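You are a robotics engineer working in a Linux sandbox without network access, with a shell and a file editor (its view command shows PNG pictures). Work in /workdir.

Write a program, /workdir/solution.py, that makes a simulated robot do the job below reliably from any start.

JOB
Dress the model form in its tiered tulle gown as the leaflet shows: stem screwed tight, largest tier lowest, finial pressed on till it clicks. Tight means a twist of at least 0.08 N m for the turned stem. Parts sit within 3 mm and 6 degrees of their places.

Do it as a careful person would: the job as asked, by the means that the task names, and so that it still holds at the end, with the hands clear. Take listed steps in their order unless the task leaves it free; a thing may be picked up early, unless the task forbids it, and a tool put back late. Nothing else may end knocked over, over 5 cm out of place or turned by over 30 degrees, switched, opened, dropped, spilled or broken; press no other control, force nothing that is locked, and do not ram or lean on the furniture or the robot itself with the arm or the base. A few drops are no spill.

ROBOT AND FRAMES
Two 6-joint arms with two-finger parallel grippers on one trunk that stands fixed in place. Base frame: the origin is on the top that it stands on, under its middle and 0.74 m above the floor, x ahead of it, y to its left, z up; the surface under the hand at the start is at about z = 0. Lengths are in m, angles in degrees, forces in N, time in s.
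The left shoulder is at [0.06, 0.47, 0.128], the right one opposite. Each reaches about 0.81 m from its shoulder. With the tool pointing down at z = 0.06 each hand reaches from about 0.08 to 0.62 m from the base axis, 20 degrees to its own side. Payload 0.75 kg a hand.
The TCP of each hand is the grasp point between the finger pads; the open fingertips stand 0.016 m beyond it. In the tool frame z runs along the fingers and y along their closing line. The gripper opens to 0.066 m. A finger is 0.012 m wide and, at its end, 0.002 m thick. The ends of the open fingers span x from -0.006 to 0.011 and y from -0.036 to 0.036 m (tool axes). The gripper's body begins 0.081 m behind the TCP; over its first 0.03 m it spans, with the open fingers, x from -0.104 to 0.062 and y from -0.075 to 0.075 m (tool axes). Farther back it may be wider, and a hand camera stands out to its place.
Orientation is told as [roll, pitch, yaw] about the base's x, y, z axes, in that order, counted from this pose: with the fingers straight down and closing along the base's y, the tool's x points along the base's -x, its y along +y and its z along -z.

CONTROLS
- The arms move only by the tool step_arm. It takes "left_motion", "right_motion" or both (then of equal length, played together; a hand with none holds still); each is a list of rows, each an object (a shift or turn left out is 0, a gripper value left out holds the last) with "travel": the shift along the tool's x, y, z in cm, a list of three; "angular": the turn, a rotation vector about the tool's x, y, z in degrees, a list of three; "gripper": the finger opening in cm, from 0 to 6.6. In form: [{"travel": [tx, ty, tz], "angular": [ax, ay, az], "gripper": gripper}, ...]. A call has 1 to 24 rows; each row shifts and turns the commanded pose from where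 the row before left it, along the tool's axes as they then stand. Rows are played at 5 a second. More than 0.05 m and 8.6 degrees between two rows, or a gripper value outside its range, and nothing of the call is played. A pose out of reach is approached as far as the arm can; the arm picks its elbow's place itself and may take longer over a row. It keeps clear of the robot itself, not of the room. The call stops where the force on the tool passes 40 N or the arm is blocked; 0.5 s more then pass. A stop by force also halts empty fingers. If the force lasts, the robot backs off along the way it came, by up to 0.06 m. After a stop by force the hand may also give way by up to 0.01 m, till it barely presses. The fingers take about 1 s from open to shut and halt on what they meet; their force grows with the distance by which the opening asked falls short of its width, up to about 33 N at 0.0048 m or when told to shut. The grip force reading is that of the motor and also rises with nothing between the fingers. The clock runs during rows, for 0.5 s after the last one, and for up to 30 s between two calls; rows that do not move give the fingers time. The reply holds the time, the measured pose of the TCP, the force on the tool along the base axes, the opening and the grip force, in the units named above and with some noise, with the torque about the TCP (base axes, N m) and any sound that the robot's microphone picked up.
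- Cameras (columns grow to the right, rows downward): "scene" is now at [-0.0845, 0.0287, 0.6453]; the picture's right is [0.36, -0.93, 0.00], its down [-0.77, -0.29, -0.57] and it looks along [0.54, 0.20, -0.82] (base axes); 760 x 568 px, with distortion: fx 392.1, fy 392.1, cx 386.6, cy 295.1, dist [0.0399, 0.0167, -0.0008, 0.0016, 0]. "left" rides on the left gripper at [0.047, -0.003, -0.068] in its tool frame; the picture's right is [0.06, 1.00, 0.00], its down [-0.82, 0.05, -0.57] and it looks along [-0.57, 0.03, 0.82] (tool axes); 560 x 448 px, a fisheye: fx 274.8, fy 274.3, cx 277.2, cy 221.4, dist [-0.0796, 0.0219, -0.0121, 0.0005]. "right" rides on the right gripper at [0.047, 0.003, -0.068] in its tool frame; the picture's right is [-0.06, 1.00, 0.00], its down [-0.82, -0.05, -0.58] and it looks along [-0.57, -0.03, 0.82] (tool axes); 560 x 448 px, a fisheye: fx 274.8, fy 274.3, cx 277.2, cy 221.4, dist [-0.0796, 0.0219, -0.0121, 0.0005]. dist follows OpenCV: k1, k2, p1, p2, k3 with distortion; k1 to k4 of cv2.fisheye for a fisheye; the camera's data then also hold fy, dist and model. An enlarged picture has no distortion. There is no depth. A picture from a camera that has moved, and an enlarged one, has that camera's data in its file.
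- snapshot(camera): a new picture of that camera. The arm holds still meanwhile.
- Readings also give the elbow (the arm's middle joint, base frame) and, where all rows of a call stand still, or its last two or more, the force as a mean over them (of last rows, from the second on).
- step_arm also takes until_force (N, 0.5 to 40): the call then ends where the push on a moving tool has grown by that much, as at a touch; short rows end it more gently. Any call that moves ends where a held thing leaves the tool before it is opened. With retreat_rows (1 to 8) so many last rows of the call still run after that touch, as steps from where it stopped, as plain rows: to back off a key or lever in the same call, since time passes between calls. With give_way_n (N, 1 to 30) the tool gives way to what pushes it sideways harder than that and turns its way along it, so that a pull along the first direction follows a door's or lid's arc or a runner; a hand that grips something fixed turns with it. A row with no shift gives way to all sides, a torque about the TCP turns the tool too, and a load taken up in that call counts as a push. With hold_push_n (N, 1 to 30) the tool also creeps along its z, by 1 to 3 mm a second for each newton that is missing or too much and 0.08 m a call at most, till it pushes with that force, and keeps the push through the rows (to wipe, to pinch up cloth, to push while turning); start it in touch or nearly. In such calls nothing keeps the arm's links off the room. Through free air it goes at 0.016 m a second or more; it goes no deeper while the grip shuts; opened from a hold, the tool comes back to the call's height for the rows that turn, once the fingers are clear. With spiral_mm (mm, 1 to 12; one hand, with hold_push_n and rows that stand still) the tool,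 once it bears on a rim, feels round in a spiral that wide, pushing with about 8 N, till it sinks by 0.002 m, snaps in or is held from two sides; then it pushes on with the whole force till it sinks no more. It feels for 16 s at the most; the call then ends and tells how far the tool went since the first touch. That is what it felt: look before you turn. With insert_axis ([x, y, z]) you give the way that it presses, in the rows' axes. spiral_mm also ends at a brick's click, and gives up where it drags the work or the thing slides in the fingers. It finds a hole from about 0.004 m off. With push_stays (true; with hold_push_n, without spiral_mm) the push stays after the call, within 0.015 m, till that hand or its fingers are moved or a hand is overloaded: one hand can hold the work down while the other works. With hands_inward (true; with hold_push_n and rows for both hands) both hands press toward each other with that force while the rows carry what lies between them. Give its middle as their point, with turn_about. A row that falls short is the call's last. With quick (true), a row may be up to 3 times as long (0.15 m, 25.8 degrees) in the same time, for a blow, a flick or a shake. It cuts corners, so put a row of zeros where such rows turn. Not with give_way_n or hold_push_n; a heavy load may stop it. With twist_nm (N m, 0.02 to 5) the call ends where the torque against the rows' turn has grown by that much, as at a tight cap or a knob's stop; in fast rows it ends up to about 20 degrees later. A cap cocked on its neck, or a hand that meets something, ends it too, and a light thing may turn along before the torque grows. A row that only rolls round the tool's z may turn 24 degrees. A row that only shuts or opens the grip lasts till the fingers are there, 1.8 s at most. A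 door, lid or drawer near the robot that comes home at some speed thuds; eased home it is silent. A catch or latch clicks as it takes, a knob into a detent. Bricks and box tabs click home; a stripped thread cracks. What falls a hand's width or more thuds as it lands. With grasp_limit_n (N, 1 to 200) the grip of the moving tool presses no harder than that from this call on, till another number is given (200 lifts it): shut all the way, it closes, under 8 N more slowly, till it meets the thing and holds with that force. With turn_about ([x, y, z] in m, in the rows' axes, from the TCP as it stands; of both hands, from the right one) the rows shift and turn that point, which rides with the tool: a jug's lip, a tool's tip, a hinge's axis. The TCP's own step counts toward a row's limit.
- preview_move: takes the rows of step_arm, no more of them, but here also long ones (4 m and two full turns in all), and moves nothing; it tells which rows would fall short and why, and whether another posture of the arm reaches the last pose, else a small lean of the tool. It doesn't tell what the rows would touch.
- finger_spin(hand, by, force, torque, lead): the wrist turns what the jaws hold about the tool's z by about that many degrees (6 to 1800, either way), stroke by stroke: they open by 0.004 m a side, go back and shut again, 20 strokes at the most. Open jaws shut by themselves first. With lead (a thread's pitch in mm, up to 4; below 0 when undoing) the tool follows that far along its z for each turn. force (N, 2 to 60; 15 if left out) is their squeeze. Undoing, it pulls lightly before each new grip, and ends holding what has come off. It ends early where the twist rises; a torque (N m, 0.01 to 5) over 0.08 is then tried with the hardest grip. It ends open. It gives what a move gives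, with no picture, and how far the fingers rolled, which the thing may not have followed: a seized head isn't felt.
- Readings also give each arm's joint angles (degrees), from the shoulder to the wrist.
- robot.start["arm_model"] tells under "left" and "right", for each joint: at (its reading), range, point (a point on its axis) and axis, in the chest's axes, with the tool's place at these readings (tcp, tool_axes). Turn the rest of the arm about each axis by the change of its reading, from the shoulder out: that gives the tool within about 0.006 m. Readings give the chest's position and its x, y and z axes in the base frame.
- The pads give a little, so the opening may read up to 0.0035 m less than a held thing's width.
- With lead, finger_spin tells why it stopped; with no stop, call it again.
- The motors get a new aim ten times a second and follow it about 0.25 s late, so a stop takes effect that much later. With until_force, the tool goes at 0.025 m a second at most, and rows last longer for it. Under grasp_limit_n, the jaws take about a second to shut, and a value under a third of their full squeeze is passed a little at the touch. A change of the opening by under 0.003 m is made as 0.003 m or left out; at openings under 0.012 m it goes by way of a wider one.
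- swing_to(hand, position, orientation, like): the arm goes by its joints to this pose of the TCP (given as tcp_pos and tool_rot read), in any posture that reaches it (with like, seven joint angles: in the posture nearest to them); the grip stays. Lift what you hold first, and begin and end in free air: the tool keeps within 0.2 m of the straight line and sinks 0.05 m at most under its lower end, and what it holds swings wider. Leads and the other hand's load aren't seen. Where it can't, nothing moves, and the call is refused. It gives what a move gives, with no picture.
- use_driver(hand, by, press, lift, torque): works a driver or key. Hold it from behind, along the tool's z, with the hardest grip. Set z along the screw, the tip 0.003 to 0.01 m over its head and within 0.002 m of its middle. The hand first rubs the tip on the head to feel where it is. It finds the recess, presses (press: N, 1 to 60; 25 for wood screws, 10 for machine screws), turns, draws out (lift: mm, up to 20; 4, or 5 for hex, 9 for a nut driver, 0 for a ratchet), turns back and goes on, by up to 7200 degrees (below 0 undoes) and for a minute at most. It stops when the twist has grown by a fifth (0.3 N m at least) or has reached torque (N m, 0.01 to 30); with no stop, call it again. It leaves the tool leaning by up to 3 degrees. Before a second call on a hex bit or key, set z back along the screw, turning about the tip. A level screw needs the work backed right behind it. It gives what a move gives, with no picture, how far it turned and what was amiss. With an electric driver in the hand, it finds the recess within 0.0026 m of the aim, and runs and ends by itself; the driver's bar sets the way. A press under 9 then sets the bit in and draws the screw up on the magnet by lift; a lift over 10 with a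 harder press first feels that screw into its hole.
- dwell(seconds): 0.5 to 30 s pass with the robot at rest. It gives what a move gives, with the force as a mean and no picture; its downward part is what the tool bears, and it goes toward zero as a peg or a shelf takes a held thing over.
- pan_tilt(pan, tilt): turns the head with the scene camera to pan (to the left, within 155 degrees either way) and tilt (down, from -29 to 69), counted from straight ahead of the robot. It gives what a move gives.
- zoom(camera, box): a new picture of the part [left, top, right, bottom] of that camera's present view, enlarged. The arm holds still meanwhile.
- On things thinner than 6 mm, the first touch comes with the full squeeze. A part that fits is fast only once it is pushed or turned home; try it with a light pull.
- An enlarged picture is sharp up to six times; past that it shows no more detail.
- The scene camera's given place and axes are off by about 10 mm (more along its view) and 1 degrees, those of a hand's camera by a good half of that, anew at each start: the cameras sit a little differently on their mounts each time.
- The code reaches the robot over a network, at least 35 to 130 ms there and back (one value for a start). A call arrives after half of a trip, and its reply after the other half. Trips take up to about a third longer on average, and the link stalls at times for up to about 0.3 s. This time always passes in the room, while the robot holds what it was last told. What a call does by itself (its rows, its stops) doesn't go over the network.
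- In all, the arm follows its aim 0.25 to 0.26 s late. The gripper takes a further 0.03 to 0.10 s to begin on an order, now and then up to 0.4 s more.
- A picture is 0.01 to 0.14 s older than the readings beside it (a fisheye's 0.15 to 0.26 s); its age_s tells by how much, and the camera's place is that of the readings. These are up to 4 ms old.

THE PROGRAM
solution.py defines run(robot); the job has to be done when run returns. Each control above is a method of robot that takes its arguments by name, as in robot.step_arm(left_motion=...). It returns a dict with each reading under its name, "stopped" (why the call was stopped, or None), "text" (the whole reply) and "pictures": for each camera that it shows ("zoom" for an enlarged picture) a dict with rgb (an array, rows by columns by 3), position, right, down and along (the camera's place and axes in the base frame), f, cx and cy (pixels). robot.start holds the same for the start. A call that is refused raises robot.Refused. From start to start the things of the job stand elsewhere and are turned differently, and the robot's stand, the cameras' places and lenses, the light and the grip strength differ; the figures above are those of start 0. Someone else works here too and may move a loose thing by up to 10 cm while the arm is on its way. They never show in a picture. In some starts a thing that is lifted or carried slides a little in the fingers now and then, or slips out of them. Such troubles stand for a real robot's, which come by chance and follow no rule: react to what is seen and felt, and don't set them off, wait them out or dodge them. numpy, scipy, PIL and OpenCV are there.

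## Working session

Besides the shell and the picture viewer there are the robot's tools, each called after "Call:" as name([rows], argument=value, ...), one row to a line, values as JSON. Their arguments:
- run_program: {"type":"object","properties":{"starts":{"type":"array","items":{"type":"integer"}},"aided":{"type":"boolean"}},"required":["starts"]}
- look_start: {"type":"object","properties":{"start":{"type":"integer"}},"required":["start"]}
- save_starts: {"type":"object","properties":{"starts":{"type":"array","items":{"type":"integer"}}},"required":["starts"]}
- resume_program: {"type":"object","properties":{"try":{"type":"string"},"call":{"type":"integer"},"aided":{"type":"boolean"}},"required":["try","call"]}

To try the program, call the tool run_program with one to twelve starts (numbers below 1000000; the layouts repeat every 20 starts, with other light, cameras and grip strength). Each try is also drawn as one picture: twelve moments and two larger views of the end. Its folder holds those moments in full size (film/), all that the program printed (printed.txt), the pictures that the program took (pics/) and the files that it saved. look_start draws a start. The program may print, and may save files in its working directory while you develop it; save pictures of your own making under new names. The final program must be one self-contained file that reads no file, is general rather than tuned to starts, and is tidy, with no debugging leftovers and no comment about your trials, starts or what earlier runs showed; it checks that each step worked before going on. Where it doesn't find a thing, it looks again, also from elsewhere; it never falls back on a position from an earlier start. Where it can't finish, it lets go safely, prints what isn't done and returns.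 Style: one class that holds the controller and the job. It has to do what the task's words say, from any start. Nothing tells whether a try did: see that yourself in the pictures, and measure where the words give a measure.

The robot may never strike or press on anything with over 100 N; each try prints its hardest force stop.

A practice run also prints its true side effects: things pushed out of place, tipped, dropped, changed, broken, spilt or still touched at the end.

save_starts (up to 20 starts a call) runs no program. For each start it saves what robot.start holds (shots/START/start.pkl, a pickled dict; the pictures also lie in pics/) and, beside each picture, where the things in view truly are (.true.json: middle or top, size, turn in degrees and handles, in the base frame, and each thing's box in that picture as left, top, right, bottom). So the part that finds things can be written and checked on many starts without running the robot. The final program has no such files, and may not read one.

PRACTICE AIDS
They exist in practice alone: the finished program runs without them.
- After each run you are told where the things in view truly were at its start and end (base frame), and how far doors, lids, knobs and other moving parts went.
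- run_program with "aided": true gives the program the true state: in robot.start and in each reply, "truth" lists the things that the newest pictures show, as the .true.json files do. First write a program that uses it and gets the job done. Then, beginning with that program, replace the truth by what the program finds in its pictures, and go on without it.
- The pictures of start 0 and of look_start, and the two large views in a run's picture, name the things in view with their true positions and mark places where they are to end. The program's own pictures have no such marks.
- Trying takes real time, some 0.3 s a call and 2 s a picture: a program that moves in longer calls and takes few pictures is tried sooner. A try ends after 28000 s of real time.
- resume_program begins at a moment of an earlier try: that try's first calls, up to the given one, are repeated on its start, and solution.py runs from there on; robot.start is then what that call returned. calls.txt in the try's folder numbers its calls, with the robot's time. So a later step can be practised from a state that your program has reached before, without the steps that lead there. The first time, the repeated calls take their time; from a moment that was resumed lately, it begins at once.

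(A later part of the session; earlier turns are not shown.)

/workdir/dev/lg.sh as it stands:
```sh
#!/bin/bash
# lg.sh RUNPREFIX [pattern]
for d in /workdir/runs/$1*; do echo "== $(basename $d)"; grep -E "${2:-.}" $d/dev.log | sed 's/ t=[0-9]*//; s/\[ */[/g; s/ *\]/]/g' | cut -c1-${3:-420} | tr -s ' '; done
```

```bash
cd /workdir/dev; cat src/e_ctrl.py
```

```text
class Dresser:
    """The controller of both arms and the job that it does."""

    def __init__(self, robot):
        self.robot = robot
        self.arms = {side: Record(side=side, sag=np.zeros(6), load=None, calibrated=False,
                                  adrift=False, snags=[]) for side in SHOULDER}
        self.clicked = False
        self.read(robot.start)
        self.lenses = dict(robot.start['pictures'])
        for side, arm in self.arms.items():
            arm.aim = arm.joints
            tcp, axes, _, _ = arm_chain(arm.joints)
            arm.camera_place = undo(axes, self.lenses[side]['position'] - SHOULDER[side] - tcp)
            arm.camera_axes = axes.T @ camera_axes(self.lenses[side])
        self.errors = {camera: np.zeros(18) for camera in DOUBT}
        self.sightings, self.marks, self.tower = [], [], []
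        self.ground = self.area = None  # what the parts covered at first, and along with now
        self.parts = {name: Record(name=name, shape=shape, pivot=TABLE_MIDDLE, axis=UP, lost=True,
                                   mark=None, fit=None, refuted=[])
                      for name, shape in SHAPES.items()}

    # ------------------------------------------------------------------------------ readings
    def read(self, reply):
        for side, arm in self.arms.items():
            axes = euler('xyz', *np.radians(reply[side + '_tool_rot'])) @ TOOL_DOWN
            arm.joints = arm_joints(reply[side + '_tcp_pos'] - SHOULDER[side], axes)
            arm.angles, arm.width = reply[side + '_joint angles'], reply[side + '_grip_width']
        sounds = reply.get('text', '').partition('heard:')[2]
        self.clicked |= 'snap' in sounds or 'click' in sounds
        return reply

    def tool_pose(self, side, joints=None, errors=None):
        """Where a tool truly is at these readings, or now."""
        joints = self.arms[side].joints if joints is None else joints
        errors = self.errors[side] if errors is None else errors
        tcp, axes, _, _ = arm_chain(joints + errors[:6])
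        tilt = spin(errors[9:12])
        return SHOULDER[side] + errors[6:9] + apply(tilt, tcp), tilt @ axes

    def joints_for(self, side, tcp, axes):
        """The readings at which a tool truly has this pose."""
        errors = self.errors[side]
        tilt = spin(errors[9:12])
        from_shoulder = undo(tilt, tcp - SHOULDER[side] - errors[6:9])
        return arm_joints(from_shoulder, tilt.T @ axes) - errors[:6]

    def camera_reading(self, camera, picture):
        """Six numbers that tell where the robot takes a camera to be."""
        place, axes = np.array(picture['position']), camera_axes(picture)
        if camera == 'scene':
            return np.r_[place, Rotation.from_matrix(axes).as_rotvec()]
        arm = self.arms[camera]
        tool = axes @ arm.camera_axes.T
        return arm_joints(place - tool @ arm.camera_place - SHOULDER[camera], tool)

    def camera_pose(self, camera, reading=None, errors=None):
        """Where a camera truly is at a reading, or now."""
        errors = self.errors[camera] if errors is None else errors
        if camera == 'scene':
            if reading is None:
                reading = self.camera_reading(camera, self.lenses[camera])
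            place, axes = reading[..., :3], spin(reading[..., 3:])
        else:
            arm = self.arms[camera]
            tcp, tool = self.tool_pose(camera, reading, errors)
            place, axes = tcp + tool @ arm.camera_place, tool @ arm.camera_axes
        return place + axes @ errors[12:15], axes @ spin(errors[15:])

    # ------------------------------------------------------------------------------ calibration
    def misfit(self, camera, seen, errors, marks):
        """By how many standard deviations a camera's sightings miss their upright landmarks."""
        place, axes = self.camera_pose(camera, seen.reading, errors)
        miss = undo(axes, marks - place) - seen.pivot
        tilt = undo(seen.across, np.cross(seen.axis, axes[:, 2]))
        return apply(seen.weights, np.c_[miss, tilt])

    def calibrate(self):
        """Finds the robot's errors and the landmarks' places that best explain all sightings."""
        first_mark = 18 * len(DOUBT)
        doubt = np.concatenate([DOUBT[camera] * DOUBT_UNITS + 1e-7 for camera in DOUBT]
                               + [[1, 1, mark.doubt] for mark in self.marks])
        state = np.concatenate(list(self.errors.values()) + [mark.place for mark in self.marks])
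        expected = np.r_[np.zeros(first_mark), state[first_mark:]]
        expected[first_mark + 2::3] = [mark.height for mark in self.marks]
        groups = []
        for index, camera in enumerate(DOUBT):
            fits = [vars(fit) for fit in self.sightings if fit.camera == camera]
            if fits:
                keys = ('reading', 'pivot', 'axis', 'across', 'weights', 'mark')
                seen = Record(**{key: np.array([fit[key] for fit in fits]) for key in keys})
                own = np.tile(18 * index + np.arange(18), (len(fits), 1))
                columns = np.c_[own, first_mark + 3 * seen.mark[:, None] + [0, 1, 2]]
                groups.append((camera, seen, columns))
        for tolerance in (1e5, 1e3, 100, 15, 15):
            normal, pull = np.diag(doubt ** -2.0), (expected - state) / doubt ** 2
            for camera, seen, columns in groups:
                nudged = state[columns] + np.vstack([np.zeros(21), 1e-6 * np.eye(21)])[:, None]
                misses = np.array([self.misfit(camera, seen, x[0, :18], x[:, 18:]) for x in nudged])
                slopes = np.moveaxis(misses[1:] - misses[0], 0, 1) / 1e-6
                trust = 1 / (1 + np.sum(misses[0] ** 2, 1) / tolerance)
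                for at, slope, miss, weight in zip(columns, slopes, misses[0], trust):
                    normal[np.ix_(at, at)] += weight * slope @ slope.T
                    pull[at] -= weight * slope @ miss
            state = state + np.linalg.solve(normal, pull)
        self.errors = dict(zip(DOUBT, state[:first_mark].reshape(-1, 18)))
        for mark, place in zip(self.marks, state[first_mark:].reshape(-1, 3)):
            mark.place = place
        for part in self.parts.values():
            if part.mark is not None:
                part.pivot, part.axis = self.marks[part.mark].place, UP
            elif part.fit is not None:
                part.pivot, part.axis = self.resting_pose(part, part.fit)

    def seen_pose(self, fit):
        """The pivot and axis of a fitted outline in the base frame."""
        place, axes = self.camera_pose(fit.camera, fit.reading)
        return place + axes @ fit.pivot, axes @ fit.axis

    def level(self, part, axis):
        """The height that a part's pivot has on the form or, if it isn't there, on the table."""
        return self.home(part)[2] if part in self.tower else resting_height(part.shape, axis)

    def resting_pose(self, part, fit):
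        """The same as seen_pose, but the head camera takes the distance from the part's level."""
        pivot, axis = self.seen_pose(fit)
        if fit.camera != 'scene':
            return pivot, axis
        axis = UP if axis[2] > np.cos(15 * DEG) else axis
        eye, _ = self.camera_pose(fit.camera, fit.reading)
        return eye + (pivot - eye) * (eye[2] - self.level(part, axis)) / (eye[2] - pivot[2]), axis

    def note(self, part, fit):
        """Takes over where a part was seen. One that stands upright also serves as a landmark."""
        pivot, axis = self.resting_pose(part, fit)
        height = self.level(part, UP)
        standing = axis[2] > np.cos(15 * DEG)
        if all(arm.calibrated for arm in self.arms.values()):
            standing &= abs(pivot[2] - height) < 0.005
            if length(pivot - part.pivot) > 0.004:
                part.mark = None
        if part.lost or not standing:
            part.mark = None
        part.fit, part.lost = fit, False
        if standing:
            if part.mark is None:
                part.mark = len(self.marks)
                doubt = 0.0005 if part in self.tower[1:] else 0.0002
                self.marks.append(Record(place=pivot, height=height, doubt=doubt))
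            fit.mark = part.mark
            fit.across, fit.weights = fit_weights(fit)
            self.sightings.append(fit)
        self.calibrate()

    # ------------------------------------------------------------------------------ looking
    def view(self, camera, point, radius):
        """An enlarged picture of a ball, or None if that camera doesn't see it."""
        place, axes = self.camera_pose(camera)
        lens, local = self.lenses[camera], undo(axes, point - place)
        size = np.array(lens['rgb'].shape[1::-1])
        middle = lens_pixel(lens, local)
        if local[2] < 0.03 or (middle < 15).any() or (middle > size - 15).any():
            return None
        across = align(UP, unit(local))[:, :2].T * radius
        half = np.max([abs(lens_pixel(lens, local + way) - middle) for way in across], 0)
        half = size * np.clip((half / size).max(), 1 / 12, 0.49)
        middle = np.clip(middle, half, size - half)
        box = np.r_[middle - half, middle + half].astype(int).tolist()
        picture = self.robot.zoom(camera=camera, box=box)['pictures']['zoom']
        rgb, reading = picture['rgb'], self.camera_reading(camera, picture)
        place, axes = self.camera_pose(camera, reading)
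        return Record(camera=camera, reading=reading, place=place, axes=axes, f=picture['f'],
                      centre=np.array([picture['cx'], picture['cy']]), rgb=rgb, blurred={},
                      fields={}, size=np.array(rgb.shape[1::-1]), tone=np.log(rgb + np.float32(25)))

    def fit_in(self, view, shape, pivot, axes, reach, tilt_doubt):
        """Seeks a part in a view, within reach of a place and with its axis near one of axes."""
        axes = np.atleast_2d(axes)
        if abs(axes[:, 2].mean()) < 0.5:
            shape = LYING.get(shape.label, shape)
        fit = best_fit(view, shape, (pivot - view.place) @ view.axes, axes @ view.axes, reach,
                       tilt_doubt)
        if fit:
            fit.camera, fit.reading = view.camera, view.reading
        return fit

    def sight(self, camera, shape, pivot, axis, reach=0.008, tilt_doubt=0.05):
        """Measures a part that should be near a pose. None if it isn't there."""
        for search in [reach] + [0.005] * (reach > 0.025):
            view = self.view(camera, pivot, shape.ball / 1000 + search)
            fit = view and self.fit_in(view, shape, pivot, axis, search, tilt_doubt)
            if not fit or fit.power < 0.27:
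                return None
            pivot, axis = self.seen_pose(fit)
        return fit if fit.power > 0.33 and lightness_agrees(view, shape, fit) else None

    # ------------------------------------------------------------------------------ room
    def obstacles(self, but=()):
        """Cylinders around the robot's body and the parts that stand about."""
        held = [arm.load.part for arm in self.arms.values() if arm.load]
        cylinders = list(BODY)
        for part in self.parts.values():
            if not part.lost and part not in [*held, *but]:
                cylinders += hull_cylinders(part.shape, part.pivot, part.axis)
        return cylinders

    def outside(self, points):
        """How far points lie outside the area of the parts."""
        sides = self.area.equations
        return (points[..., :2] @ sides[:, :2].T + sides[:, 2]).max(-1)

    def clearance(self, side, joints, points, cylinders):
        """For each posture, how near the arm and these points (tool axes) come to anything.
        Outside the parts' area low things may stand, and behind it tall ones."""
        tcp, axes = self.tool_pose(side, joints)
        _, _, wrist, elbow = arm_chain(joints)
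        hand = tcp[:, None] + np.einsum('nij,pj->npi', axes, points)
        links = [elbow * share for share in (0.5, 0.75)]
        links += [elbow + (wrist - elbow) * share for share in np.linspace(0, 1, 7)]
        links = SHOULDER[side] + np.stack(links, 1)
        x, z = hand[..., 0], hand[..., 2]
        room = [gap(hand, cylinders), np.where(points[:, 2] < -0.02, z, z + 0.02)]
        if self.area:
            room += [np.maximum(0.04 - self.outside(hand), z - 0.055),
                     np.maximum(self.area.max_bound[0] + 0.025 + 0.2 * z - x, z - 0.3)]
        return np.minimum(np.min(room, (0, 2)), gap(links, cylinders).min(1) - 0.04)

    def permitted(self, arm, tcp, axes):
        """Whether the robot lets a hand come down to a pose, and a little nearer to its base."""
        tcp = tcp + 0.004 * unit((SHOULDER[arm.side] - tcp) * [1, 1, 0])
        way = self.joints_for(arm.side, tcp + np.linspace(0.06, -0.002, 4)[:, None] * UP, axes)
        if base_distance(way).min() > BASE_ZONE:
            return True
        rows = motion_rows(np.vstack([np.linspace(arm.aim, way[0], 4), way[1:]]))
        return 'body' not in self.robot.preview_move(**{arm.side + '_motion': rows})['text']

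    # ------------------------------------------------------------------------------ moving
    def send(self, arm, rows, **options):
        """Has an arm play rows. Gives the reply; a stop raises a Setback."""
        reply = self.read(self.robot.step_arm(**{arm.side + '_motion': rows}, **options))
        if reply['stopped'] or 'out of reach' in reply['text']:
            arm.aim, arm.adrift = arm.joints, True
            raise Setback(f"the {arm.side} arm stopped: {reply['stopped'] or 'out of reach'}")
        return reply

    def play(self, arm, path, grip=None, rest=0):
        """Commands a path of joint angles. Gives the last reply."""
        knots = np.array([arm.aim, *path])
        fine = np.vstack([np.linspace(a, b, 8, endpoint=False) for a, b in zip(knots, knots[1:])]
                         + [knots[-1:]])
        shifts, turns = pose_steps(fine)
        effort = np.r_[0, np.cumsum(np.maximum(length(shifts) / 0.035, length(turns) / 7.5))]
        stops = np.linspace(0, effort[-1], int(effort[-1]) + 2)
        aims = np.stack([np.interp(stops, effort, joint) for joint in fine.T], 1)
        rows = motion_rows(aims) + [{'travel': [0, 0, 0]}] * rest
        if grip is not None:
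            rows[0]['gripper'] = 100 * grip
        for first in range(0, len(rows), 24):
            reply = self.send(arm, rows[first:first + 24])
        arm.aim = aims[-1]
        return reply

    @staticmethod
    def friction(joints):
        """By how much each joint trails its command when it moves back and when it moves on."""
        tcp, _, wrist, elbow = arm_chain(joints)
        outward = np.array([np.cos(joints[0]), np.sin(joints[0]), 0])
        load = (0.68 * elbow + 0.65 * wrist + 0.32 * tcp) @ outward
        return (np.array([-0.18, -0.1 - 3.2 * load, -0.35, -0.15, -0.22, -0.18]) * DEG,
                np.array([0.18, 0.45, 0.35, 0.15, 0.22, 0.18]) * DEG)

    def follow(self, arm, path, **options):
        """Moves along a path of joint angles, commanding as far ahead as friction asks for."""
        lag, before, aims = arm.aim - arm.joints - arm.sag, arm.joints, []
        for last, goal in zip([before, *path], path):
            lag = np.clip(lag + LEAD * (goal - last), *self.friction(goal))
            aims.append(goal + arm.sag + lag)
        reply = self.play(arm, aims, **options)
        back, on = self.friction(arm.joints)
        way = path[-1] - (path[-2] if len(path) > 1 else before)
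        moved = (abs(arm.joints - before) > 0.15 * DEG) & (abs(way) > 0.1 * DEG)
        lag = arm.aim - arm.joints
        arm.sag = np.where(moved, lag - np.where(way > 0, on, back),
                           np.clip(arm.sag, lag - on, lag - back))
        return reply

    def line(self, arm, tcp, axes):
        """Joint angles along the straight way to a pose."""
        start, start_axes = self.tool_pose(arm.side)
        share = np.linspace(0, 1, int(length(tcp - start) / 0.02) + 2)[1:, None]
        turns = spin(share * Rotation.from_matrix(axes @ start_axes.T).as_rotvec())
        path = self.joints_for(arm.side, start + share * (tcp - start), turns @ start_axes)
        if joint_room(path).min() < -4 * DEG:
            raise Setback(f'the {arm.side} arm does not reach')
        return path

    def settle(self, arm, tcp, axes, within):
        """Brings the fingertips that near to a pose, or to rest over what they meet before."""
        for attempt in range(12):
            now, now_axes = self.tool_pose(arm.side)
            miss = now - tcp + PINCH * (now_axes - axes)[:, 2]
            if length(miss * [1, 1, 0.7]) < within * max(1, attempt / 4):
                return
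            sag, reply = arm.sag, self.follow(arm, self.line(arm, tcp, axes), rest=2)
            over = self.tool_pose(arm.side)[0][2] - tcp[2]
            if reply[arm.side + '_mean force'][2] > TOUCH and over > 0.0005:
                arm.sag, tcp = sag, tcp + (over + 0.0007) * UP
                self.follow(arm, self.line(arm, tcp, axes), rest=2)

    def shift(self, arm, way, **options):
        tcp, axes = self.tool_pose(arm.side)
        return self.follow(arm, self.line(arm, tcp + way, axes), **options)

    def rise(self, side, joints, level):
        """Joint angles straight up to a level; where the arm runs out, up from the shoulder."""
        tcp, axes = self.tool_pose(side, joints)
        path, straight = [joints], True
        for height in np.arange(0.02, level - tcp[2] + 0.015, 0.02):
            goal = self.joints_for(side, tcp + height * UP, axes)
            straight = straight and joint_room(goal) > -2 * DEG
            fold = np.clip(JOINT_LOW[2] - path[-1][2], 0, 0.2) * np.array([0, -0.5, 1, 0, -0.5, 0])
            path.append(goal if straight else path[-1] + fold - [0, 0.045, 0, 0, 0, 0])

    def route(self, arm, start, goal, points):
        """The room that a way between two postures leaves, and that way: up as far as needed,
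        across, and down."""
        cylinders, best = self.obstacles(), None
        wanted = 0.03 if arm.calibrated else 0.06
        for level in np.arange(0.04, 0.47, 0.03):
            up, down = self.rise(arm.side, start, level), self.rise(arm.side, goal, level)
            count = int(abs(down[-1] - up[-1]).max() / (5 * DEG)) + 8
            across = np.linspace(up[-1], down[-1], count)
            gaps = [self.clearance(arm.side, leg, points, cylinders) for leg in (up, across, down)]
            room = min(gaps[1].min(), *(leg.min() + max(wanted - leg[0], 0) for leg in gaps[::2]))
            if best is None or room > best[0] + 0.002:
                best = room, [*up[1:], *down[::-1]]
            if room > wanted - 0.003:
                break
        return best

    def travel(self, arm, goal, **options):
        """Goes to a posture; by way of the parked one if there is no room otherwise."""
        points = hand_points(max(arm.width, options.get('grip', 0)))
        if arm.load:
            load = arm.load
            points = np.vstack([points, hull_points(load.part.shape, load.pivot, load.axis)])
        for stops in ([arm.joints, goal], [arm.joints, PARKED[arm.side], goal]):
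            rooms, paths = zip(*(self.route(arm, a, b, points) for a, b in zip(stops, stops[1:])))
            if min(rooms) > 0.005:
                self.follow(arm, sum(paths, []), rest=2, **options)
                return
        arm.snags.append(goal)
        raise Setback(f'the {arm.side} arm finds no free way')

    def realign(self, arm):
        """Commands the pose that an arm has, so that its command is known again."""
        tcp, axes, _, _ = arm_chain(arm.joints + arm.sag)
        turn = Rotation.from_matrix(axes @ TOOL_DOWN).as_euler('xyz', degrees=True)
        arm.aim = arm.joints + arm.sag
        self.read(self.robot.swing_to(hand=arm.side, position=(SHOULDER[arm.side] + tcp).tolist(),
                                      orientation=turn.tolist(), like=list(arm.angles)))
        arm.adrift = False

    @staticmethod
    def from_parked(arm):
        return abs(arm.joints - PARKED[arm.side]).max()

    def park(self, arm):
        if self.from_parked(arm) > 4 * DEG:
            self.travel(arm, PARKED[arm.side])

    def park_both(self):
        for arm in sorted(self.arms.values(), key=self.from_parked, reverse=True):
            self.park(arm)

    def use(self, side):
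        """Clears the way for one arm."""
        self.park(self.arms['right' if side == 'left' else 'left'])
        return self.arms[side]

    def viewpoints(self, arm, point, distance):
        """Postures with room to spare from which a hand's camera looks at a point."""
        heading, lean = np.meshgrid(np.arange(24) * 15 * DEG, np.array([-15, 0, 15, 30]) * DEG)
        axes = tool_axes(heading.ravel(), lean.ravel())
        tcp = point - distance * unit(axes[..., 2] - 0.2 * axes[..., 0])
        joints = self.joints_for(arm.side, tcp, axes)
        joints = joints[(joint_room(joints) > 8 * DEG) & (base_distance(joints) > BASE_ZONE)]
        if len(joints) == 0:
            return joints
        room = self.clearance(arm.side, joints, hand_points(WIDE_OPEN), self.obstacles())
        return joints[room > (0.025 if arm.calibrated else 0.05)]

    def in_open_view(self, side, point):
        """Whether a point lies in the half of a hand's picture that the fingers leave free."""
        place, axes = self.camera_pose(side)
        local = undo(axes, point - place)
        return local[1] < -0.05 * local[2] and abs(local[0]) < local[2] < 0.35

    def calibrate_arm(self, arm):
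        """Looks at the big parts from postures as different as can be."""
        marks = [part for part in self.parts.values()
                 if part.shape.hull[0][0] > 50 and part.mark is not None and not part.lost]
        options = [(part, joints) for part in marks if part.name != 'foot'
                   for joints in self.viewpoints(arm, part.pivot, 0.1)
                   if abs(joints[5]) < 110 * DEG and abs(joints[3]) < 60 * DEG]
        postures, seen, weights = [], {}, np.array([1.5, 1, 1, 1, 1.5, 0.5])
        for _ in range(10):
            if not options or len(postures) == 6:
                break
            choices = np.array([joints for _, joints in options])
            merit = -posture_cost(choices)
            if postures:
                merit = length((choices[:, None] - postures) * weights).min(1)
            part, joints = options[merit.argmax()]
            self.travel(arm, joints, grip=WIDE_OPEN)
            near = [other for other in marks if other is part
                    or self.in_open_view(arm.side, other.pivot)]
            for other in sorted(near, key=lambda other: length(other.pivot - part.pivot))[:3]:
                reach = (0.06, 0.045, 0.03, 0.02)[min(len(postures), 3)]
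                fit = self.sight(arm.side, other.shape, other.pivot, UP, reach, 0.1)
                if fit:
                    self.note(other, fit)
                    seen[other.name] = other
                if other is part and fit:
                    postures.append(joints)
                elif other is part:
                    options = [option for option in options if option[0] is not part]
        self.park(arm)
        for part in seen.values():
            if not self.sight('scene', part.shape, part.pivot, UP, 0.004):
                self.sightings = [fit for fit in self.sightings
                                  if fit.camera != arm.side or fit.mark != part.mark]
        self.calibrate()
        arm.calibrated = True
```

```bash
cd /workdir/dev; cat src/f_find.py; cat harness.py; cat t13.py; cat r1.py; cat full.py
```

```text
    # ------------------------------------------------------------------------------ finding
    def survey(self, camera, points, radius):
        """Wide views round these points, with their colours told apart."""
        views = list(filter(None, (self.view(camera, point, radius) for point in points)))
        for view in views:
            view.colours = colour_shares(view)
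        return views

    def hidden(self, eye, point, but=()):
        """Whether a point lies in or, seen from the eye, behind a part or an arm's base."""
        ray = point + np.linspace(0, 0.6, 40)[:, None] * (eye - point)
        return gap(ray, self.obstacles(but)[1:]).min() < -0.003

    def guesses(self, views, part, tilt):
        """Places at which both the colours and the outline of a part show in the views."""
        shape, guesses = part.shape, []
        fan = spin(np.arange(-21, 22, 7)[:, None] * DEG * UP) if tilt else np.eye(3)
        reach = 0.022 if part.name == 'bodice' else 0.005 + shape.hull[0][0] / 5000
        rows = np.vstack([likely_places(view, shape, tilt) for view in views])
        for _ in range(20 if tilt else 8):
            if len(rows) == 0:
                break
            pivot, axis = rows[rows[:, 0].argmax(), 1:].reshape(2, 3)
            alike = length(rows[:, 1:4] - pivot) < 0.008 + shape.hull[0][0] / 1200
            rows = rows[~alike | (rows[:, 4:] @ axis < 0.85)]
            middle = middle_of(shape, pivot, axis)
            view = min(views, key=lambda view: abs(
                pixels(view, (middle - view.place) @ view.axes) / view.size - 0.5).max())
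            fit = (not self.hidden(view.place, middle)
                   and self.fit_in(view, shape, pivot, fan @ axis, reach, 0.2 if tilt else 0.03))
            if not fit or fit.power < 0.36:
                continue
            pivot, axis = self.resting_pose(part, fit)
            like = likeness(view, shape, pivot, axis)[0]
            refuted = any(length(pivot - place) < 0.02 for place in part.refuted)
            if like > 0.22 and not (refuted and view.camera == 'scene'):
                merit = like ** 2 * fit.power ** 3 * (1 if tilt == shape.tilts[0] else 0.6)
                guesses.append(Record(part=part, fit=fit, merit=merit,
                                      offset=middle_of(shape, pivot, axis) - view.place))
        return guesses

    def identify(self, views, parts):
        """Shares out the things in the views among these parts, and looks at each closely."""
        for view in views:
            view.place, view.axes = self.camera_pose(view.camera, view.reading)
        guesses = [guess for part in parts for tilt in part.shape.tilts if views
                   for guess in self.guesses(views, part, tilt)]
        things, scores, chosen = [], np.zeros((len(parts), len(guesses))), {}
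        for guess in sorted(guesses, key=lambda guess: -guess.merit):
            near = [k for k, ray in enumerate(things) if length(np.cross(ray, guess.offset)) < 0.03]
            if not near:
                things.append(unit(guess.offset))
            cell = parts.index(guess.part), near[0] if near else len(things) - 1
            if cell not in chosen:
                scores[cell], chosen[cell] = guess.merit, guess
        for cell in zip(*linear_sum_assignment(scores, maximize=True)):
            if cell in chosen:
                part, fit = chosen[cell].part, chosen[cell].fit
                fit = self.sight(fit.camera, part.shape, *self.resting_pose(part, fit), 0.004)
                if fit:
                    self.note(part, fit)

    def lost_parts(self):
        return [part for part in self.parts.values() if part.lost]

    def search_by_head(self):
        if self.lost_parts():
            self.park_both()
            tiles = [np.array([x, y, 0.03]) for x in (0.15, 0.4) for y in (-0.1, 0.18, 0.46)]
            views = self.survey('scene', tiles, 0.2)
            if not self.sightings:  # the foot's size tells how far the table is
                self.identify(views, [self.parts['foot']])
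            self.identify(views, self.lost_parts())

    def look_from(self, point, distance, variant=0):
        """Takes a hand's camera to an easy viewpoint of a point. Gives its arm, or None."""
        options = []
        for arm in self.arms.values():
            joints = self.viewpoints(arm, point, distance)
            if len(joints):
                costs = posture_cost(joints) + 0.1 * length(joints - arm.joints)
                eyes, _ = self.camera_pose(arm.side, joints)
                options += [(cost, arm.side, posture) for cost, posture, eye
                            in zip(costs, joints, eyes) if not self.hidden(eye, point + 0.02 * UP)]
        if not options:
            return None
        options.sort(key=lambda option: option[0])
        _, side, posture = options[7 * variant % len(options)]
        self.travel(self.use(side), posture, grip=WIDE_OPEN)
        return self.arms[side]

    def search_by_hand(self, part):
        """Looks for a part where it was, then where the head can't see, then all over."""
        eye, _ = self.camera_pose('scene')
        grid = np.mgrid[0.08:0.53:0.04, -0.24:0.63:0.04, 0.02:1].reshape(3, -1).T
        grid = grid[gap(grid, self.obstacles()) > 0.015]
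        urgency = np.array([self.hidden(eye, spot) for spot in grid]) - length(grid - part.pivot)
        spot = part.pivot * [1, 1, 0] + 0.02 * UP
        while part.lost and len(grid):
            arm = self.look_from(spot, 0.16)
            if arm:
                self.identify(self.survey(arm.side, [spot], 0.14), self.lost_parts())
            unseen = length(grid - spot) > (0.085 if arm else 0.01)
            grid, urgency = grid[unseen], urgency[unseen]
            spot = grid[urgency.argmax()] if len(grid) else None
        if part.lost:
            raise Setback(f'the {part.shape.label} is nowhere to be seen')

    def check_table(self):
        """Looks whether the loose parts are where they were, and seeks those that aren't."""
        self.park_both()
        view, = self.survey('scene', [TABLE_MIDDLE], 0.42)
        for part in self.parts.values():
            shape, pivot, axis = part.shape, part.pivot, part.axis
            if (not part.lost and part not in self.tower
                    and not self.hidden(view.place, middle_of(shape, pivot, axis), [part])
                    and likeness(view, shape, pivot, axis)[0] < 0.45):
                part.lost = not self.sight('scene', shape, pivot, axis, 0.004)
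        self.search_by_head()

    def look_on_form(self, part):
        """Seeks a part at its place on the form with a hand's camera."""
        for variant in range(2):
            arm = self.look_from(self.home(part) + 0.01 * UP, 0.07, variant)
            fit = arm and self.sight(arm.side, WORN[part.name], self.home(part), UP, 0.02, 0.2)
            if fit and fit.power > 0.36 and self.seen_pose(fit)[0][2] > self.home(part)[2] - 0.004:
                return fit
        return None

    def over_form(self, part):
        return bool(self.tower) and length((part.pivot - self.home(part))[:2]) < 0.03

    def check_form(self):
        """Measures the top of the form afresh. A part that is gone from there counts as lost."""
        part = self.next_part()
        if self.tower and (part.lost or self.over_form(part)):
            fit = self.look_on_form(part)
            part.lost = not fit
            if fit:
                self.note(part, fit)
                if part.name != 'stem':  # any other part hides the one under it
                    return
        while self.tower:
            top = self.tower[-1]
            fit = (self.sight('scene', WORN[top.name], top.pivot, UP, 0.008)
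                   or self.look_on_form(top))
            if fit:
                self.note(top, fit)
                return
            self.tower.pop().lost = True



# ================================================================== DEV HARNESS
import pickle, time, sys, os, traceback, builtins
sys.path.insert(0, '/workdir/dev')
import vis
np.set_printoptions(precision=3, suppress=True, linewidth=200)
LOGF = None
def log(*a):
    global LOGF
    if LOGF is None: LOGF = open('dev.log', 'a')
    builtins.print(*a, file=LOGF, flush=True)
def mm(v): return np.round(np.asarray(v) * 1000, 1)
class Counted:
    def __init__(s, robot, n=0):
        s.r = robot; s.n = n; s.start = robot.start; s.Refused = robot.Refused; s.truth = {}; s.t = 0; s.last = None
        s.take(robot.start)
    def take(s, d):
        for t in d.get('truth', []) or []:
            if t['name'] in vis.NAMES: s.truth[vis.NAMES[t['name']]] = dict(t, n=s.n)
        if 'time_s' in d: s.t = d['time_s']; s.last = d
    def __getattr__(s, k):
        f = getattr(s.r, k)
        def g(**kw):
            d = f(**kw); s.n += 1; s.take(d)
            extra = [l for l in d['text'].split('\n') if l and not l.startswith(('time_s', 'left_', 'right_', 'chest', 'head pan', 'left joints allow', 'right joints allow', 'stops so far'))]
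            if extra and k not in ('zoom', 'snapshot', 'preview_move'): log(f'   [{s.n}] {k} NOTE', ' | '.join(extra)[:400])
            return d
        return g
class Dev(Dresser):
    quiet = False
    def __init__(self, robot, state=None):
        if state:
            d = pickle.load(open(state, 'rb')); n = d.pop('n'); tr = d.pop('truth')
            super().__init__(Record(start=pickle.load(open('/workdir/shots/0/start.pkl', 'rb'))))
            self.__dict__.update(d)
            self.robot = Counted(robot, n); self.robot.truth = {**tr, **self.robot.truth}
            if 'left_tcp_pos' in robot.start: self.read(robot.start)
            for p in self.parts.values(): p.shape = SHAPES[p.name]
            for a in self.arms.values(): a.__dict__.setdefault('snags', [])
            if 'ground' not in d: self.ground = self.area.points
        else:
            super().__init__(Counted(robot))
        globals()['print'] = lambda *a: (self.say('PRINT', *a), builtins.print(*a))
    def say(self, *a): log(f'[{self.robot.n} t={self.robot.t:.0f}]', *a)
    def checkpoint(self, tag):
        d = {k: v for k, v in self.__dict__.items() if k != 'robot'}; d['n'] = self.robot.n; d['truth'] = self.robot.truth
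        os.makedirs('states', exist_ok=True)
        pickle.dump(d, open(f'states/{self.robot.n}.pkl', 'wb')); self.say('CHECKPOINT', tag)
    def step(self):
        self.read(self.robot.dwell(seconds=0.5)); self.checkpoint(self.next_part().name); return super().step()
    def guesses(self, views, part, tilt):
        self.quiet = True
        try: G = super().guesses(views, part, tilt)
        finally: self.quiet = False
        if G: self.say('  guesses', part.name, tilt, [(round(1000 * g.merit), mm(self.resting_pose(part, g.fit)[0]).round().tolist()) for g in sorted(G, key=lambda g: -g.merit)[:2]])
        return G
    def survey(self, camera, points, radius):
        V = super().survey(camera, points, radius); os.makedirs('fits', exist_ok=True)
        for k, v in enumerate(V):
            tag = f'fits/{self.robot.n - len(V) + 1 + k:04d}_{camera}_survey'
            cv2.imwrite(tag + '.jpg', v.rgb[..., ::-1], [1, 93])
            pickle.dump(dict(view=dict(camera=v.camera, reading=v.reading, f=v.f, centre=v.centre, size=v.size), pose=(v.place, v.axes)), open(tag + '.pkl', 'wb'))
        return V
    def fit_in(self, view, shape, pivot, axes, reach, tilt_doubt):
        fit = super().fit_in(view, shape, pivot, axes, reach, tilt_doubt)
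        if self.quiet: return fit
        name = [k for k, s in SHAPES.items() if s.label == shape.label][0]
        im = (255 * (view.rgb / 255.) ** 0.7).astype('u1')
        if fit:
            p, a = self.seen_pose(fit)
            self.say(f'  fit {view.camera} {name} r{1000*reach:.0f} pw {fit.power:.2f} at', mm(p), 'mv', mm(p - pivot), f'tilt {np.degrees(angle_between(a, UP)):.1f} dt {np.degrees(angle_between(a, np.array(axes)).min()):.1f}')
            for u in trace(view, shape, fit.pivot, fit.axis, 8)[1]: cv2.circle(im, tuple((u * 16).round().astype(int).tolist()), 14, (0, 255, 0), -1, cv2.LINE_AA, 4)
        else: self.say(f'  fit {view.camera} {name} NONE')
        os.makedirs('fits', exist_ok=True); tag = f'fits/{self.robot.n:04d}_{view.camera}_{name}'
        cv2.imwrite(tag + '.jpg', im[..., ::-1], [1, 80])
        cv2.imwrite(tag + '.raw.webp', view.rgb[..., ::-1], [cv2.IMWRITE_WEBP_QUALITY, 90, ])
        pickle.dump(dict(view=dict(camera=view.camera, reading=view.reading, f=view.f, centre=view.centre, size=view.size), pose=self.camera_pose(view.camera, view.reading), name=name, worn=shape is WORN[name], pivot=pivot, axes=axes, reach=reach, tilt_doubt=tilt_doubt, fit=fit and vars(fit), truth=self.robot.truth.get(name)), open(tag + '.pkl', 'wb'))
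        return fit
    def calibrate_arm(self, arm):
        super().calibrate_arm(arm)
        for c, e in self.errors.items(): self.say(' errors', c, np.round(e / DOUBT_UNITS, 1).tolist())
    def plan(self, part, *a, **k):
        m = super().plan(part, *a, **k); lean = lambda x: np.degrees(np.arctan2(-x[2, 0], -x[2, 2])).round()
        self.say('MOVE', part.name, m.side, 'from', mm(part.pivot).round(), 'FORM' if m.final else 'to', mm(m.pivot).round(), 'lean', lean(m.take), lean(m.put), 'END' * int(m.slant == ENDWISE), 'SKEW' * int(m.skew[0, 0] < 0.999)); return m
    def pick(self, part, move):
        arm = super().pick(part, move); state(self, arm, 'picked'); return arm
    def settle(self, arm, tcp, axes, within):
        rows = []
        def follow(arm, path, **kw):
            r = Dev.follow(self, arm, path, **kw); t, a = self.tool_pose(arm.side); x = mm(t - tcp + PINCH * (a - axes)[:, 2])
            rows.append(f"{x[0]},{x[1]},{x[2]}:{r[arm.side + '_mean force'][2]:.0f}"); return r
        old = self.__dict__.get('follow'); self.follow = follow
        try: super().settle(arm, tcp, axes, within)
        finally:
            del self.follow
            if old: self.follow = old
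            if len(rows) > 3 or any(int(r.split(':')[1]) > 7 for r in rows): self.say('   settle', mm(within), 'z', mm(tcp[2] - PINCH), ' '.join(rows))
    def follow(self, arm, path, **kw):
        q0, a0, s0 = arm.joints, arm.aim, arm.sag; r = super().follow(arm, path, **kw)
        with open('moves.txt', 'a') as f: f.write(' '.join(f'{v:.5f}' for v in np.r_[self.robot.n, arm.side == 'left', bool(arm.load), len(path), q0, a0, s0, path[-1], arm.aim, arm.joints, r.get(arm.side + '_mean force', r[arm.side + '_force'])]) + '\n')
        return r
    def lower(self, arm, tcp, axes, depth, play):
        rows = []; load = arm.load; mouth = on_axis(load.part.shape, load.pivot, load.axis, load.part.shape.mouth); res = 'exc'
        def follow(arm, path, **kw):
            r = Dev.follow(self, arm, path, **kw); t, a = self.tool_pose(arm.side); x = mm(t + a @ mouth - tcp - axes @ mouth)
            rows.append(f"{x[0]},{x[1]},{x[2]}:{r[arm.side + '_mean force'][2]:.1f}"); return r
        self.follow = follow
        try: res = super().lower(arm, tcp, axes, depth, play)
        finally:
            del self.follow
            self.say('LOWER', load.part.name, 'left', mm(res) if isinstance(res, float) else res, ' '.join(rows))
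        return res
    def roll(self, arm, angle, lead=0):
        T = super().roll(arm, angle, lead); self.rolls = getattr(self, 'rolls', []) + [f'{100*T:.0f}' if lead else '|']; return T
    def stroke(self, arm, end):
        R = self.robot; dw = R.__getattr__('dwell')
        def dwell(**k):
            d = dw(**k); self.rolls.append(f"({100 * d[arm.side + '_ft_torque'][2]:.0f})"); return d
        R.dwell = dwell
        try: return super().stroke(arm, end)
        finally: del R.dwell; self.rolls.append(f"<F{R.last[arm.side + '_force'][2]:.0f} ff{R.last[arm.side + '_finger_force']:.0f}>")
    def screw(self, part):
        self.rolls = []; self.read(self.robot.dwell(seconds=0.5)); self.checkpoint('screw')
        try: return super().screw(part)
        finally: self.say('SCREW', ' '.join(self.rolls))
    def press(self, part):
        rows = []; self.read(self.robot.dwell(seconds=0.5)); self.checkpoint('press')
        def follow(arm, path, **kw):
            r = Dev.follow(self, arm, path, **kw)
            if arm.width < 0.025: rows.append(f"{mm(self.tool_pose(arm.side)[0][2])}:{r.get(arm.side + '_mean force', [0, 0, 0])[2]:.0f}:w{mm(arm.width)}")
            return r
        self.follow = follow
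        try: return super().press(part)
        finally: del self.follow; self.say('PRESS', ' '.join(rows))
    def put_on(self, part):
        super().put_on(part); self.say('DONE', part.name, mm(part.pivot), self.robot.truth.get(part.name, {}).get('centre'))
def state(D, arm, tag='', ref=None):
    tcp, axes = D.tool_pose(arm.side); r = D.robot.last; s = arm.side
    F = np.array(r.get(s + '_mean force', r[s + '_force'])); x = ''
    if arm.load: x = f'load {mm(on_axis(arm.load.part.shape, arm.load.pivot, arm.load.axis, arm.load.part.shape.grip))}'
    D.say(tag, x, 'F', F, 'w', mm(arm.width), 'ff', r[s + '_finger_force'])
def shot(D, cam, point, rad, tag):
    v = D.view(cam, point, rad)
    if v: os.makedirs('fits', exist_ok=True); cv2.imwrite(f'fits/{D.robot.n:04d}_{cam}_{tag}.jpg', (255 * (v.rgb[..., ::-1] / 255.) ** 0.7).astype('u1'))
def guard(f):
    def g(robot):
        try: f(robot)
        except Exception: log(traceback.format_exc()); builtins.print(traceback.format_exc()[-500:])
    return g
# offline planner check
import sys,json,pickle,time
from core import *
import vis
class Fake:
    class Refused(Exception): pass
    def __init__(s,start): s.start=start
    def dwell(s,**k): return None
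HH=np.array([[-0.003,0.053,-0.104,0.029],[-0.104,0.017,-0.132,0.011],[0,0.023,-0.031,0.023],[0.065,-0.015,-0.087,-0.012]]); BB=np.array([[0.034,0.025,0.055,0.078],[-0.025,0.04,0.057,0.078],[0.003,0.002,0.167,0.037]])
HH=np.vstack([HH,HH*[1,-1,1,1]]); BB=np.vstack([BB,BB*[1,-1,1,1]])
class Sim(Dresser):
    def follow(s,arm,path,**kw):
        arm.joints=arm.aim=np.array(path[-1]); s.worst=min(s.worst,joint_room(np.array(path)).min())
        if 'grip' in kw: arm.width=kw['grip']
        return {arm.side+'_mean force':[0,0,0]}
    previews=0
    def read(s,r): return r and Dresser.read(s,r)
    def permitted(s,arm,tcp,axes):
        tcp = tcp + 0.004 * unit((SHOULDER[arm.side] - tcp) * [1, 1, 0])
        way = s.joints_for(arm.side, tcp + np.linspace(0.06, -0.002, 4)[:, None] * UP, axes)
        if base_distance(way).min() > BASE_ZONE: return True
        s.previews+=1; t,A,_,_=arm_chain(way); P=(t+[0,0,.128])[:,None]+np.einsum('nij,pj->npi',A,HH[:,:3])
        return (length(P[:,:,None]-BB[:,:3])-HH[:,3][:,None]-BB[:,3]).min()>0
    def settle(s,arm,tcp,axes,*a,**k): s.follow(arm,s.line(arm,tcp,axes))
    def squeeze(s,arm,o,f=200): arm.width=o
    def sight(s,*a,**k): return Record()
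    def note(s,part,fit):
        if part.pivot[2]<.105 and not s.over_form(part): part.pivot=np.r_[part.pivot[:2],resting_height(part.shape,part.axis)-0.0003]
    def check_load(s,arm): arm.width=arm.load.width
def truth(L):
    T={}
    for c in ('left','right','scene'):
        d=json.load(open(f'/workdir/shots/{L}/pics/000_{c}.true.json')); d=d if isinstance(d,list) else d['things']
        for t in d:
            if t['name'] in vis.NAMES: T[vis.NAMES[t['name']]]=t
    return T
def setup(L):
    D=Sim(Fake(pickle.load(open(f'/workdir/shots/{L}/start.pkl','rb')))); T=truth(L); D.worst=9
    if len(T)<12:
        import tiles
        T={**tiles.load([r for r in tiles.RUNS if r.endswith(str(20+L))][0])[1],**T}
    for n,p in D.parts.items():
        b,a=vis.true_pose(T[n]); c=np.array(T[n]['centre'])
        if a[2]>.99: a=UP
        p.pivot,p.axis,p.lost=c+a*(p.shape.pivot/1000-vis.HEIGHT[n]/2000),a,False
    D.ground=D.covered(); D.area=ConvexHull(D.ground)
    for a in D.arms.values(): a.calibrated=True; a.joints=a.aim=PARKED[a.side]
    D.tower=[D.parts['foot']]
    return D
def lean(ax): return np.degrees(np.arctan2(-ax[2,0],-ax[2,2])).round()
def simulate(L):
    D=setup(L); out=[]; t0=time.process_time()
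    for tries in range(8):
      try:
        if tries: D.free_hands()
        while len(D.tower)<12:
            D.park_both(); part=D.next_part()
            for o in list(D.parts.values())[len(D.tower)+1:]:
                if len(D.tower)>1 and D.in_the_way(o):
                    p0=o.pivot; D.put_aside(o); out.append(('CLEAR:' if o.pivot is not p0 else 'STUCK:')+o.name)
            txt=part.name[:3]
            out.append(txt)
            for i in range(5):
                m=D.plan(part,detours=i); (m.final and part.shape.mouth and D.measure_peg(part,m)); arm=D.pick(part,m); out[-1]+=f'.{m.side[0].upper()}{"E"*int(m.slant==ENDWISE)}{lean(m.take):.0f}'+(f'>{lean(m.put):.0f}' if lean(m.put)!=lean(m.take) else '')
                if m.final: break
                D.set_down(arm,m)
            else: raise Setback('LOOP')
            tcp,axes=D.carrying(arm.load,D.home(part),UP,m.put)
            D.travel(arm,D.joints_for(arm.side,tcp+(part.shape.slide+part.shape.mouth+30)/1000*UP,axes)); D.settle(arm,tcp,axes); D.let_go(arm)
            if part.name=='stem':
                arm=D.take_on_form(part,grasp(part.shape)); r=np.degrees(D.roll_range(arm)); out[-1]+=f'({arm.side[0]}{r[1]-r[0]:.0f})'; D.let_go(arm)
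            if part.name=='finial': arm=D.take_on_form(part,FINIAL_KNOB); D.let_go(arm)
            D.tower.append(part)
        D.park_both(); break
      except Setback as e: out.append(f'({e})')
    else: out.append('!!!')
    print(L,f'{time.process_time()-t0:.0f}s room{np.degrees(D.worst):.0f} pv{D.previews}',' '.join(out),flush=True)
if __name__=='__main__':
    for L in eval(sys.argv[1]): simulate(L)
@guard
def run(robot):
    D = Dev(robot, '/workdir/runs/041_start110/states/849.pkl'); D.dress(); D.say('END cpu', round(time.process_time()))
@guard
def run(robot):
    D = Dev(robot); D.dress(); D.say('END cpu', round(time.process_time()))
```

```bash
cd /workdir/dev; cat core.py; ./lg.sh 047_start171 'MOVE|PRINT|CHECKPOINT' 160 | tail -50
```

```text
import glob
exec(''.join(open(_f).read() for _f in sorted(glob.glob('/workdir/dev/src/[a-y]_*.py'))))
np.set_printoptions(precision=3, suppress=True, linewidth=200)
def mkview(d):
    return Record(camera=d.get('camera'), f=d['f'], centre=np.array(d['centre']), size=np.array(d['rgb'].shape[1::-1]), rgb=d['rgb'], blurred={}, fields={}, tone=np.log(d['rgb'].astype('f4') + 25))
def drawfit(view, shape, pivot, axis, z=1, im=None):
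    if im is None: im = cv2.resize((255 * (view.rgb / 255.) ** 0.7).astype('u1'), None, fx=z, fy=z, interpolation=cv2.INTER_CUBIC)
    for u in trace(view, shape, pivot, axis, 8)[1]: cv2.circle(im, tuple((((u + .5) * z - .5) * 16).round().astype(int).tolist()), 14, (0, 255, 0), -1, cv2.LINE_AA, 4)
    return im
[583] MOVE small left from [290. 419. 51.] FORM [324. 118. 170.] lean 10.0 10.0 
[608] CHECKPOINT sash
[611] MOVE sash left from [192. 145. 14.] FORM [324. 117. 186.] lean 20.0 20.0 
[633] CHECKPOINT bodice
[636] MOVE bodice left from [312. 328. 66.] FORM [324. 117. 254.] lean 10.0 10.0 
[664] CHECKPOINT ruff
[699] MOVE ruff left from [168. 372. 7.] FORM [325. 117. 248.] lean -10.0 -10.0 
[742] CHECKPOINT choker
[747] MOVE choker left from [238. 339. 4.] FORM [325. 118. 255.] lean -0.0 -0.0 
[772] CHECKPOINT finial
[792] PRINT Setback: no hand can get at the finial
[794] CHECKPOINT finial
[813] PRINT Setback: no hand can get at the finial
[815] CHECKPOINT finial
[834] PRINT Setback: no hand can get at the finial
[836] CHECKPOINT finial
[855] PRINT Setback: no hand can get at the finial
[857] CHECKPOINT finial
[876] PRINT Setback: no hand can get at the finial
[878] CHECKPOINT finial
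[899] PRINT Setback: no hand can get at the finial
[901] CHECKPOINT finial
[922] PRINT Setback: no hand can get at the finial
[924] CHECKPOINT finial
[945] PRINT Setback: no hand can get at the finial
[947] CHECKPOINT finial
[968] PRINT Setback: no hand can get at the finial
[970] CHECKPOINT finial
[991] PRINT Setback: no hand can get at the finial
[993] CHECKPOINT finial
[1014] PRINT Setback: no hand can get at the finial
[1016] CHECKPOINT finial
[1037] PRINT Setback: no hand can get at the finial
[1039] CHECKPOINT finial
[1060] PRINT Setback: no hand can get at the finial
[1062] CHECKPOINT finial
[1083] PRINT Setback: no hand can get at the finial
[1085] CHECKPOINT finial
[1106] PRINT Setback: no hand can get at the finial
[1108] CHECKPOINT finial
[1129] PRINT Setback: no hand can get at the finial
[1131] CHECKPOINT finial
[1152] PRINT Setback: no hand can get at the finial
[1154] CHECKPOINT finial
[1175] PRINT Setback: no hand can get at the finial
[1177] CHECKPOINT finial
[1198] PRINT Setback: no hand can get at the finial
[1200] CHECKPOINT finial
[1221] PRINT Setback: no hand can get at the finial
[1222] PRINT Not done: finial
```

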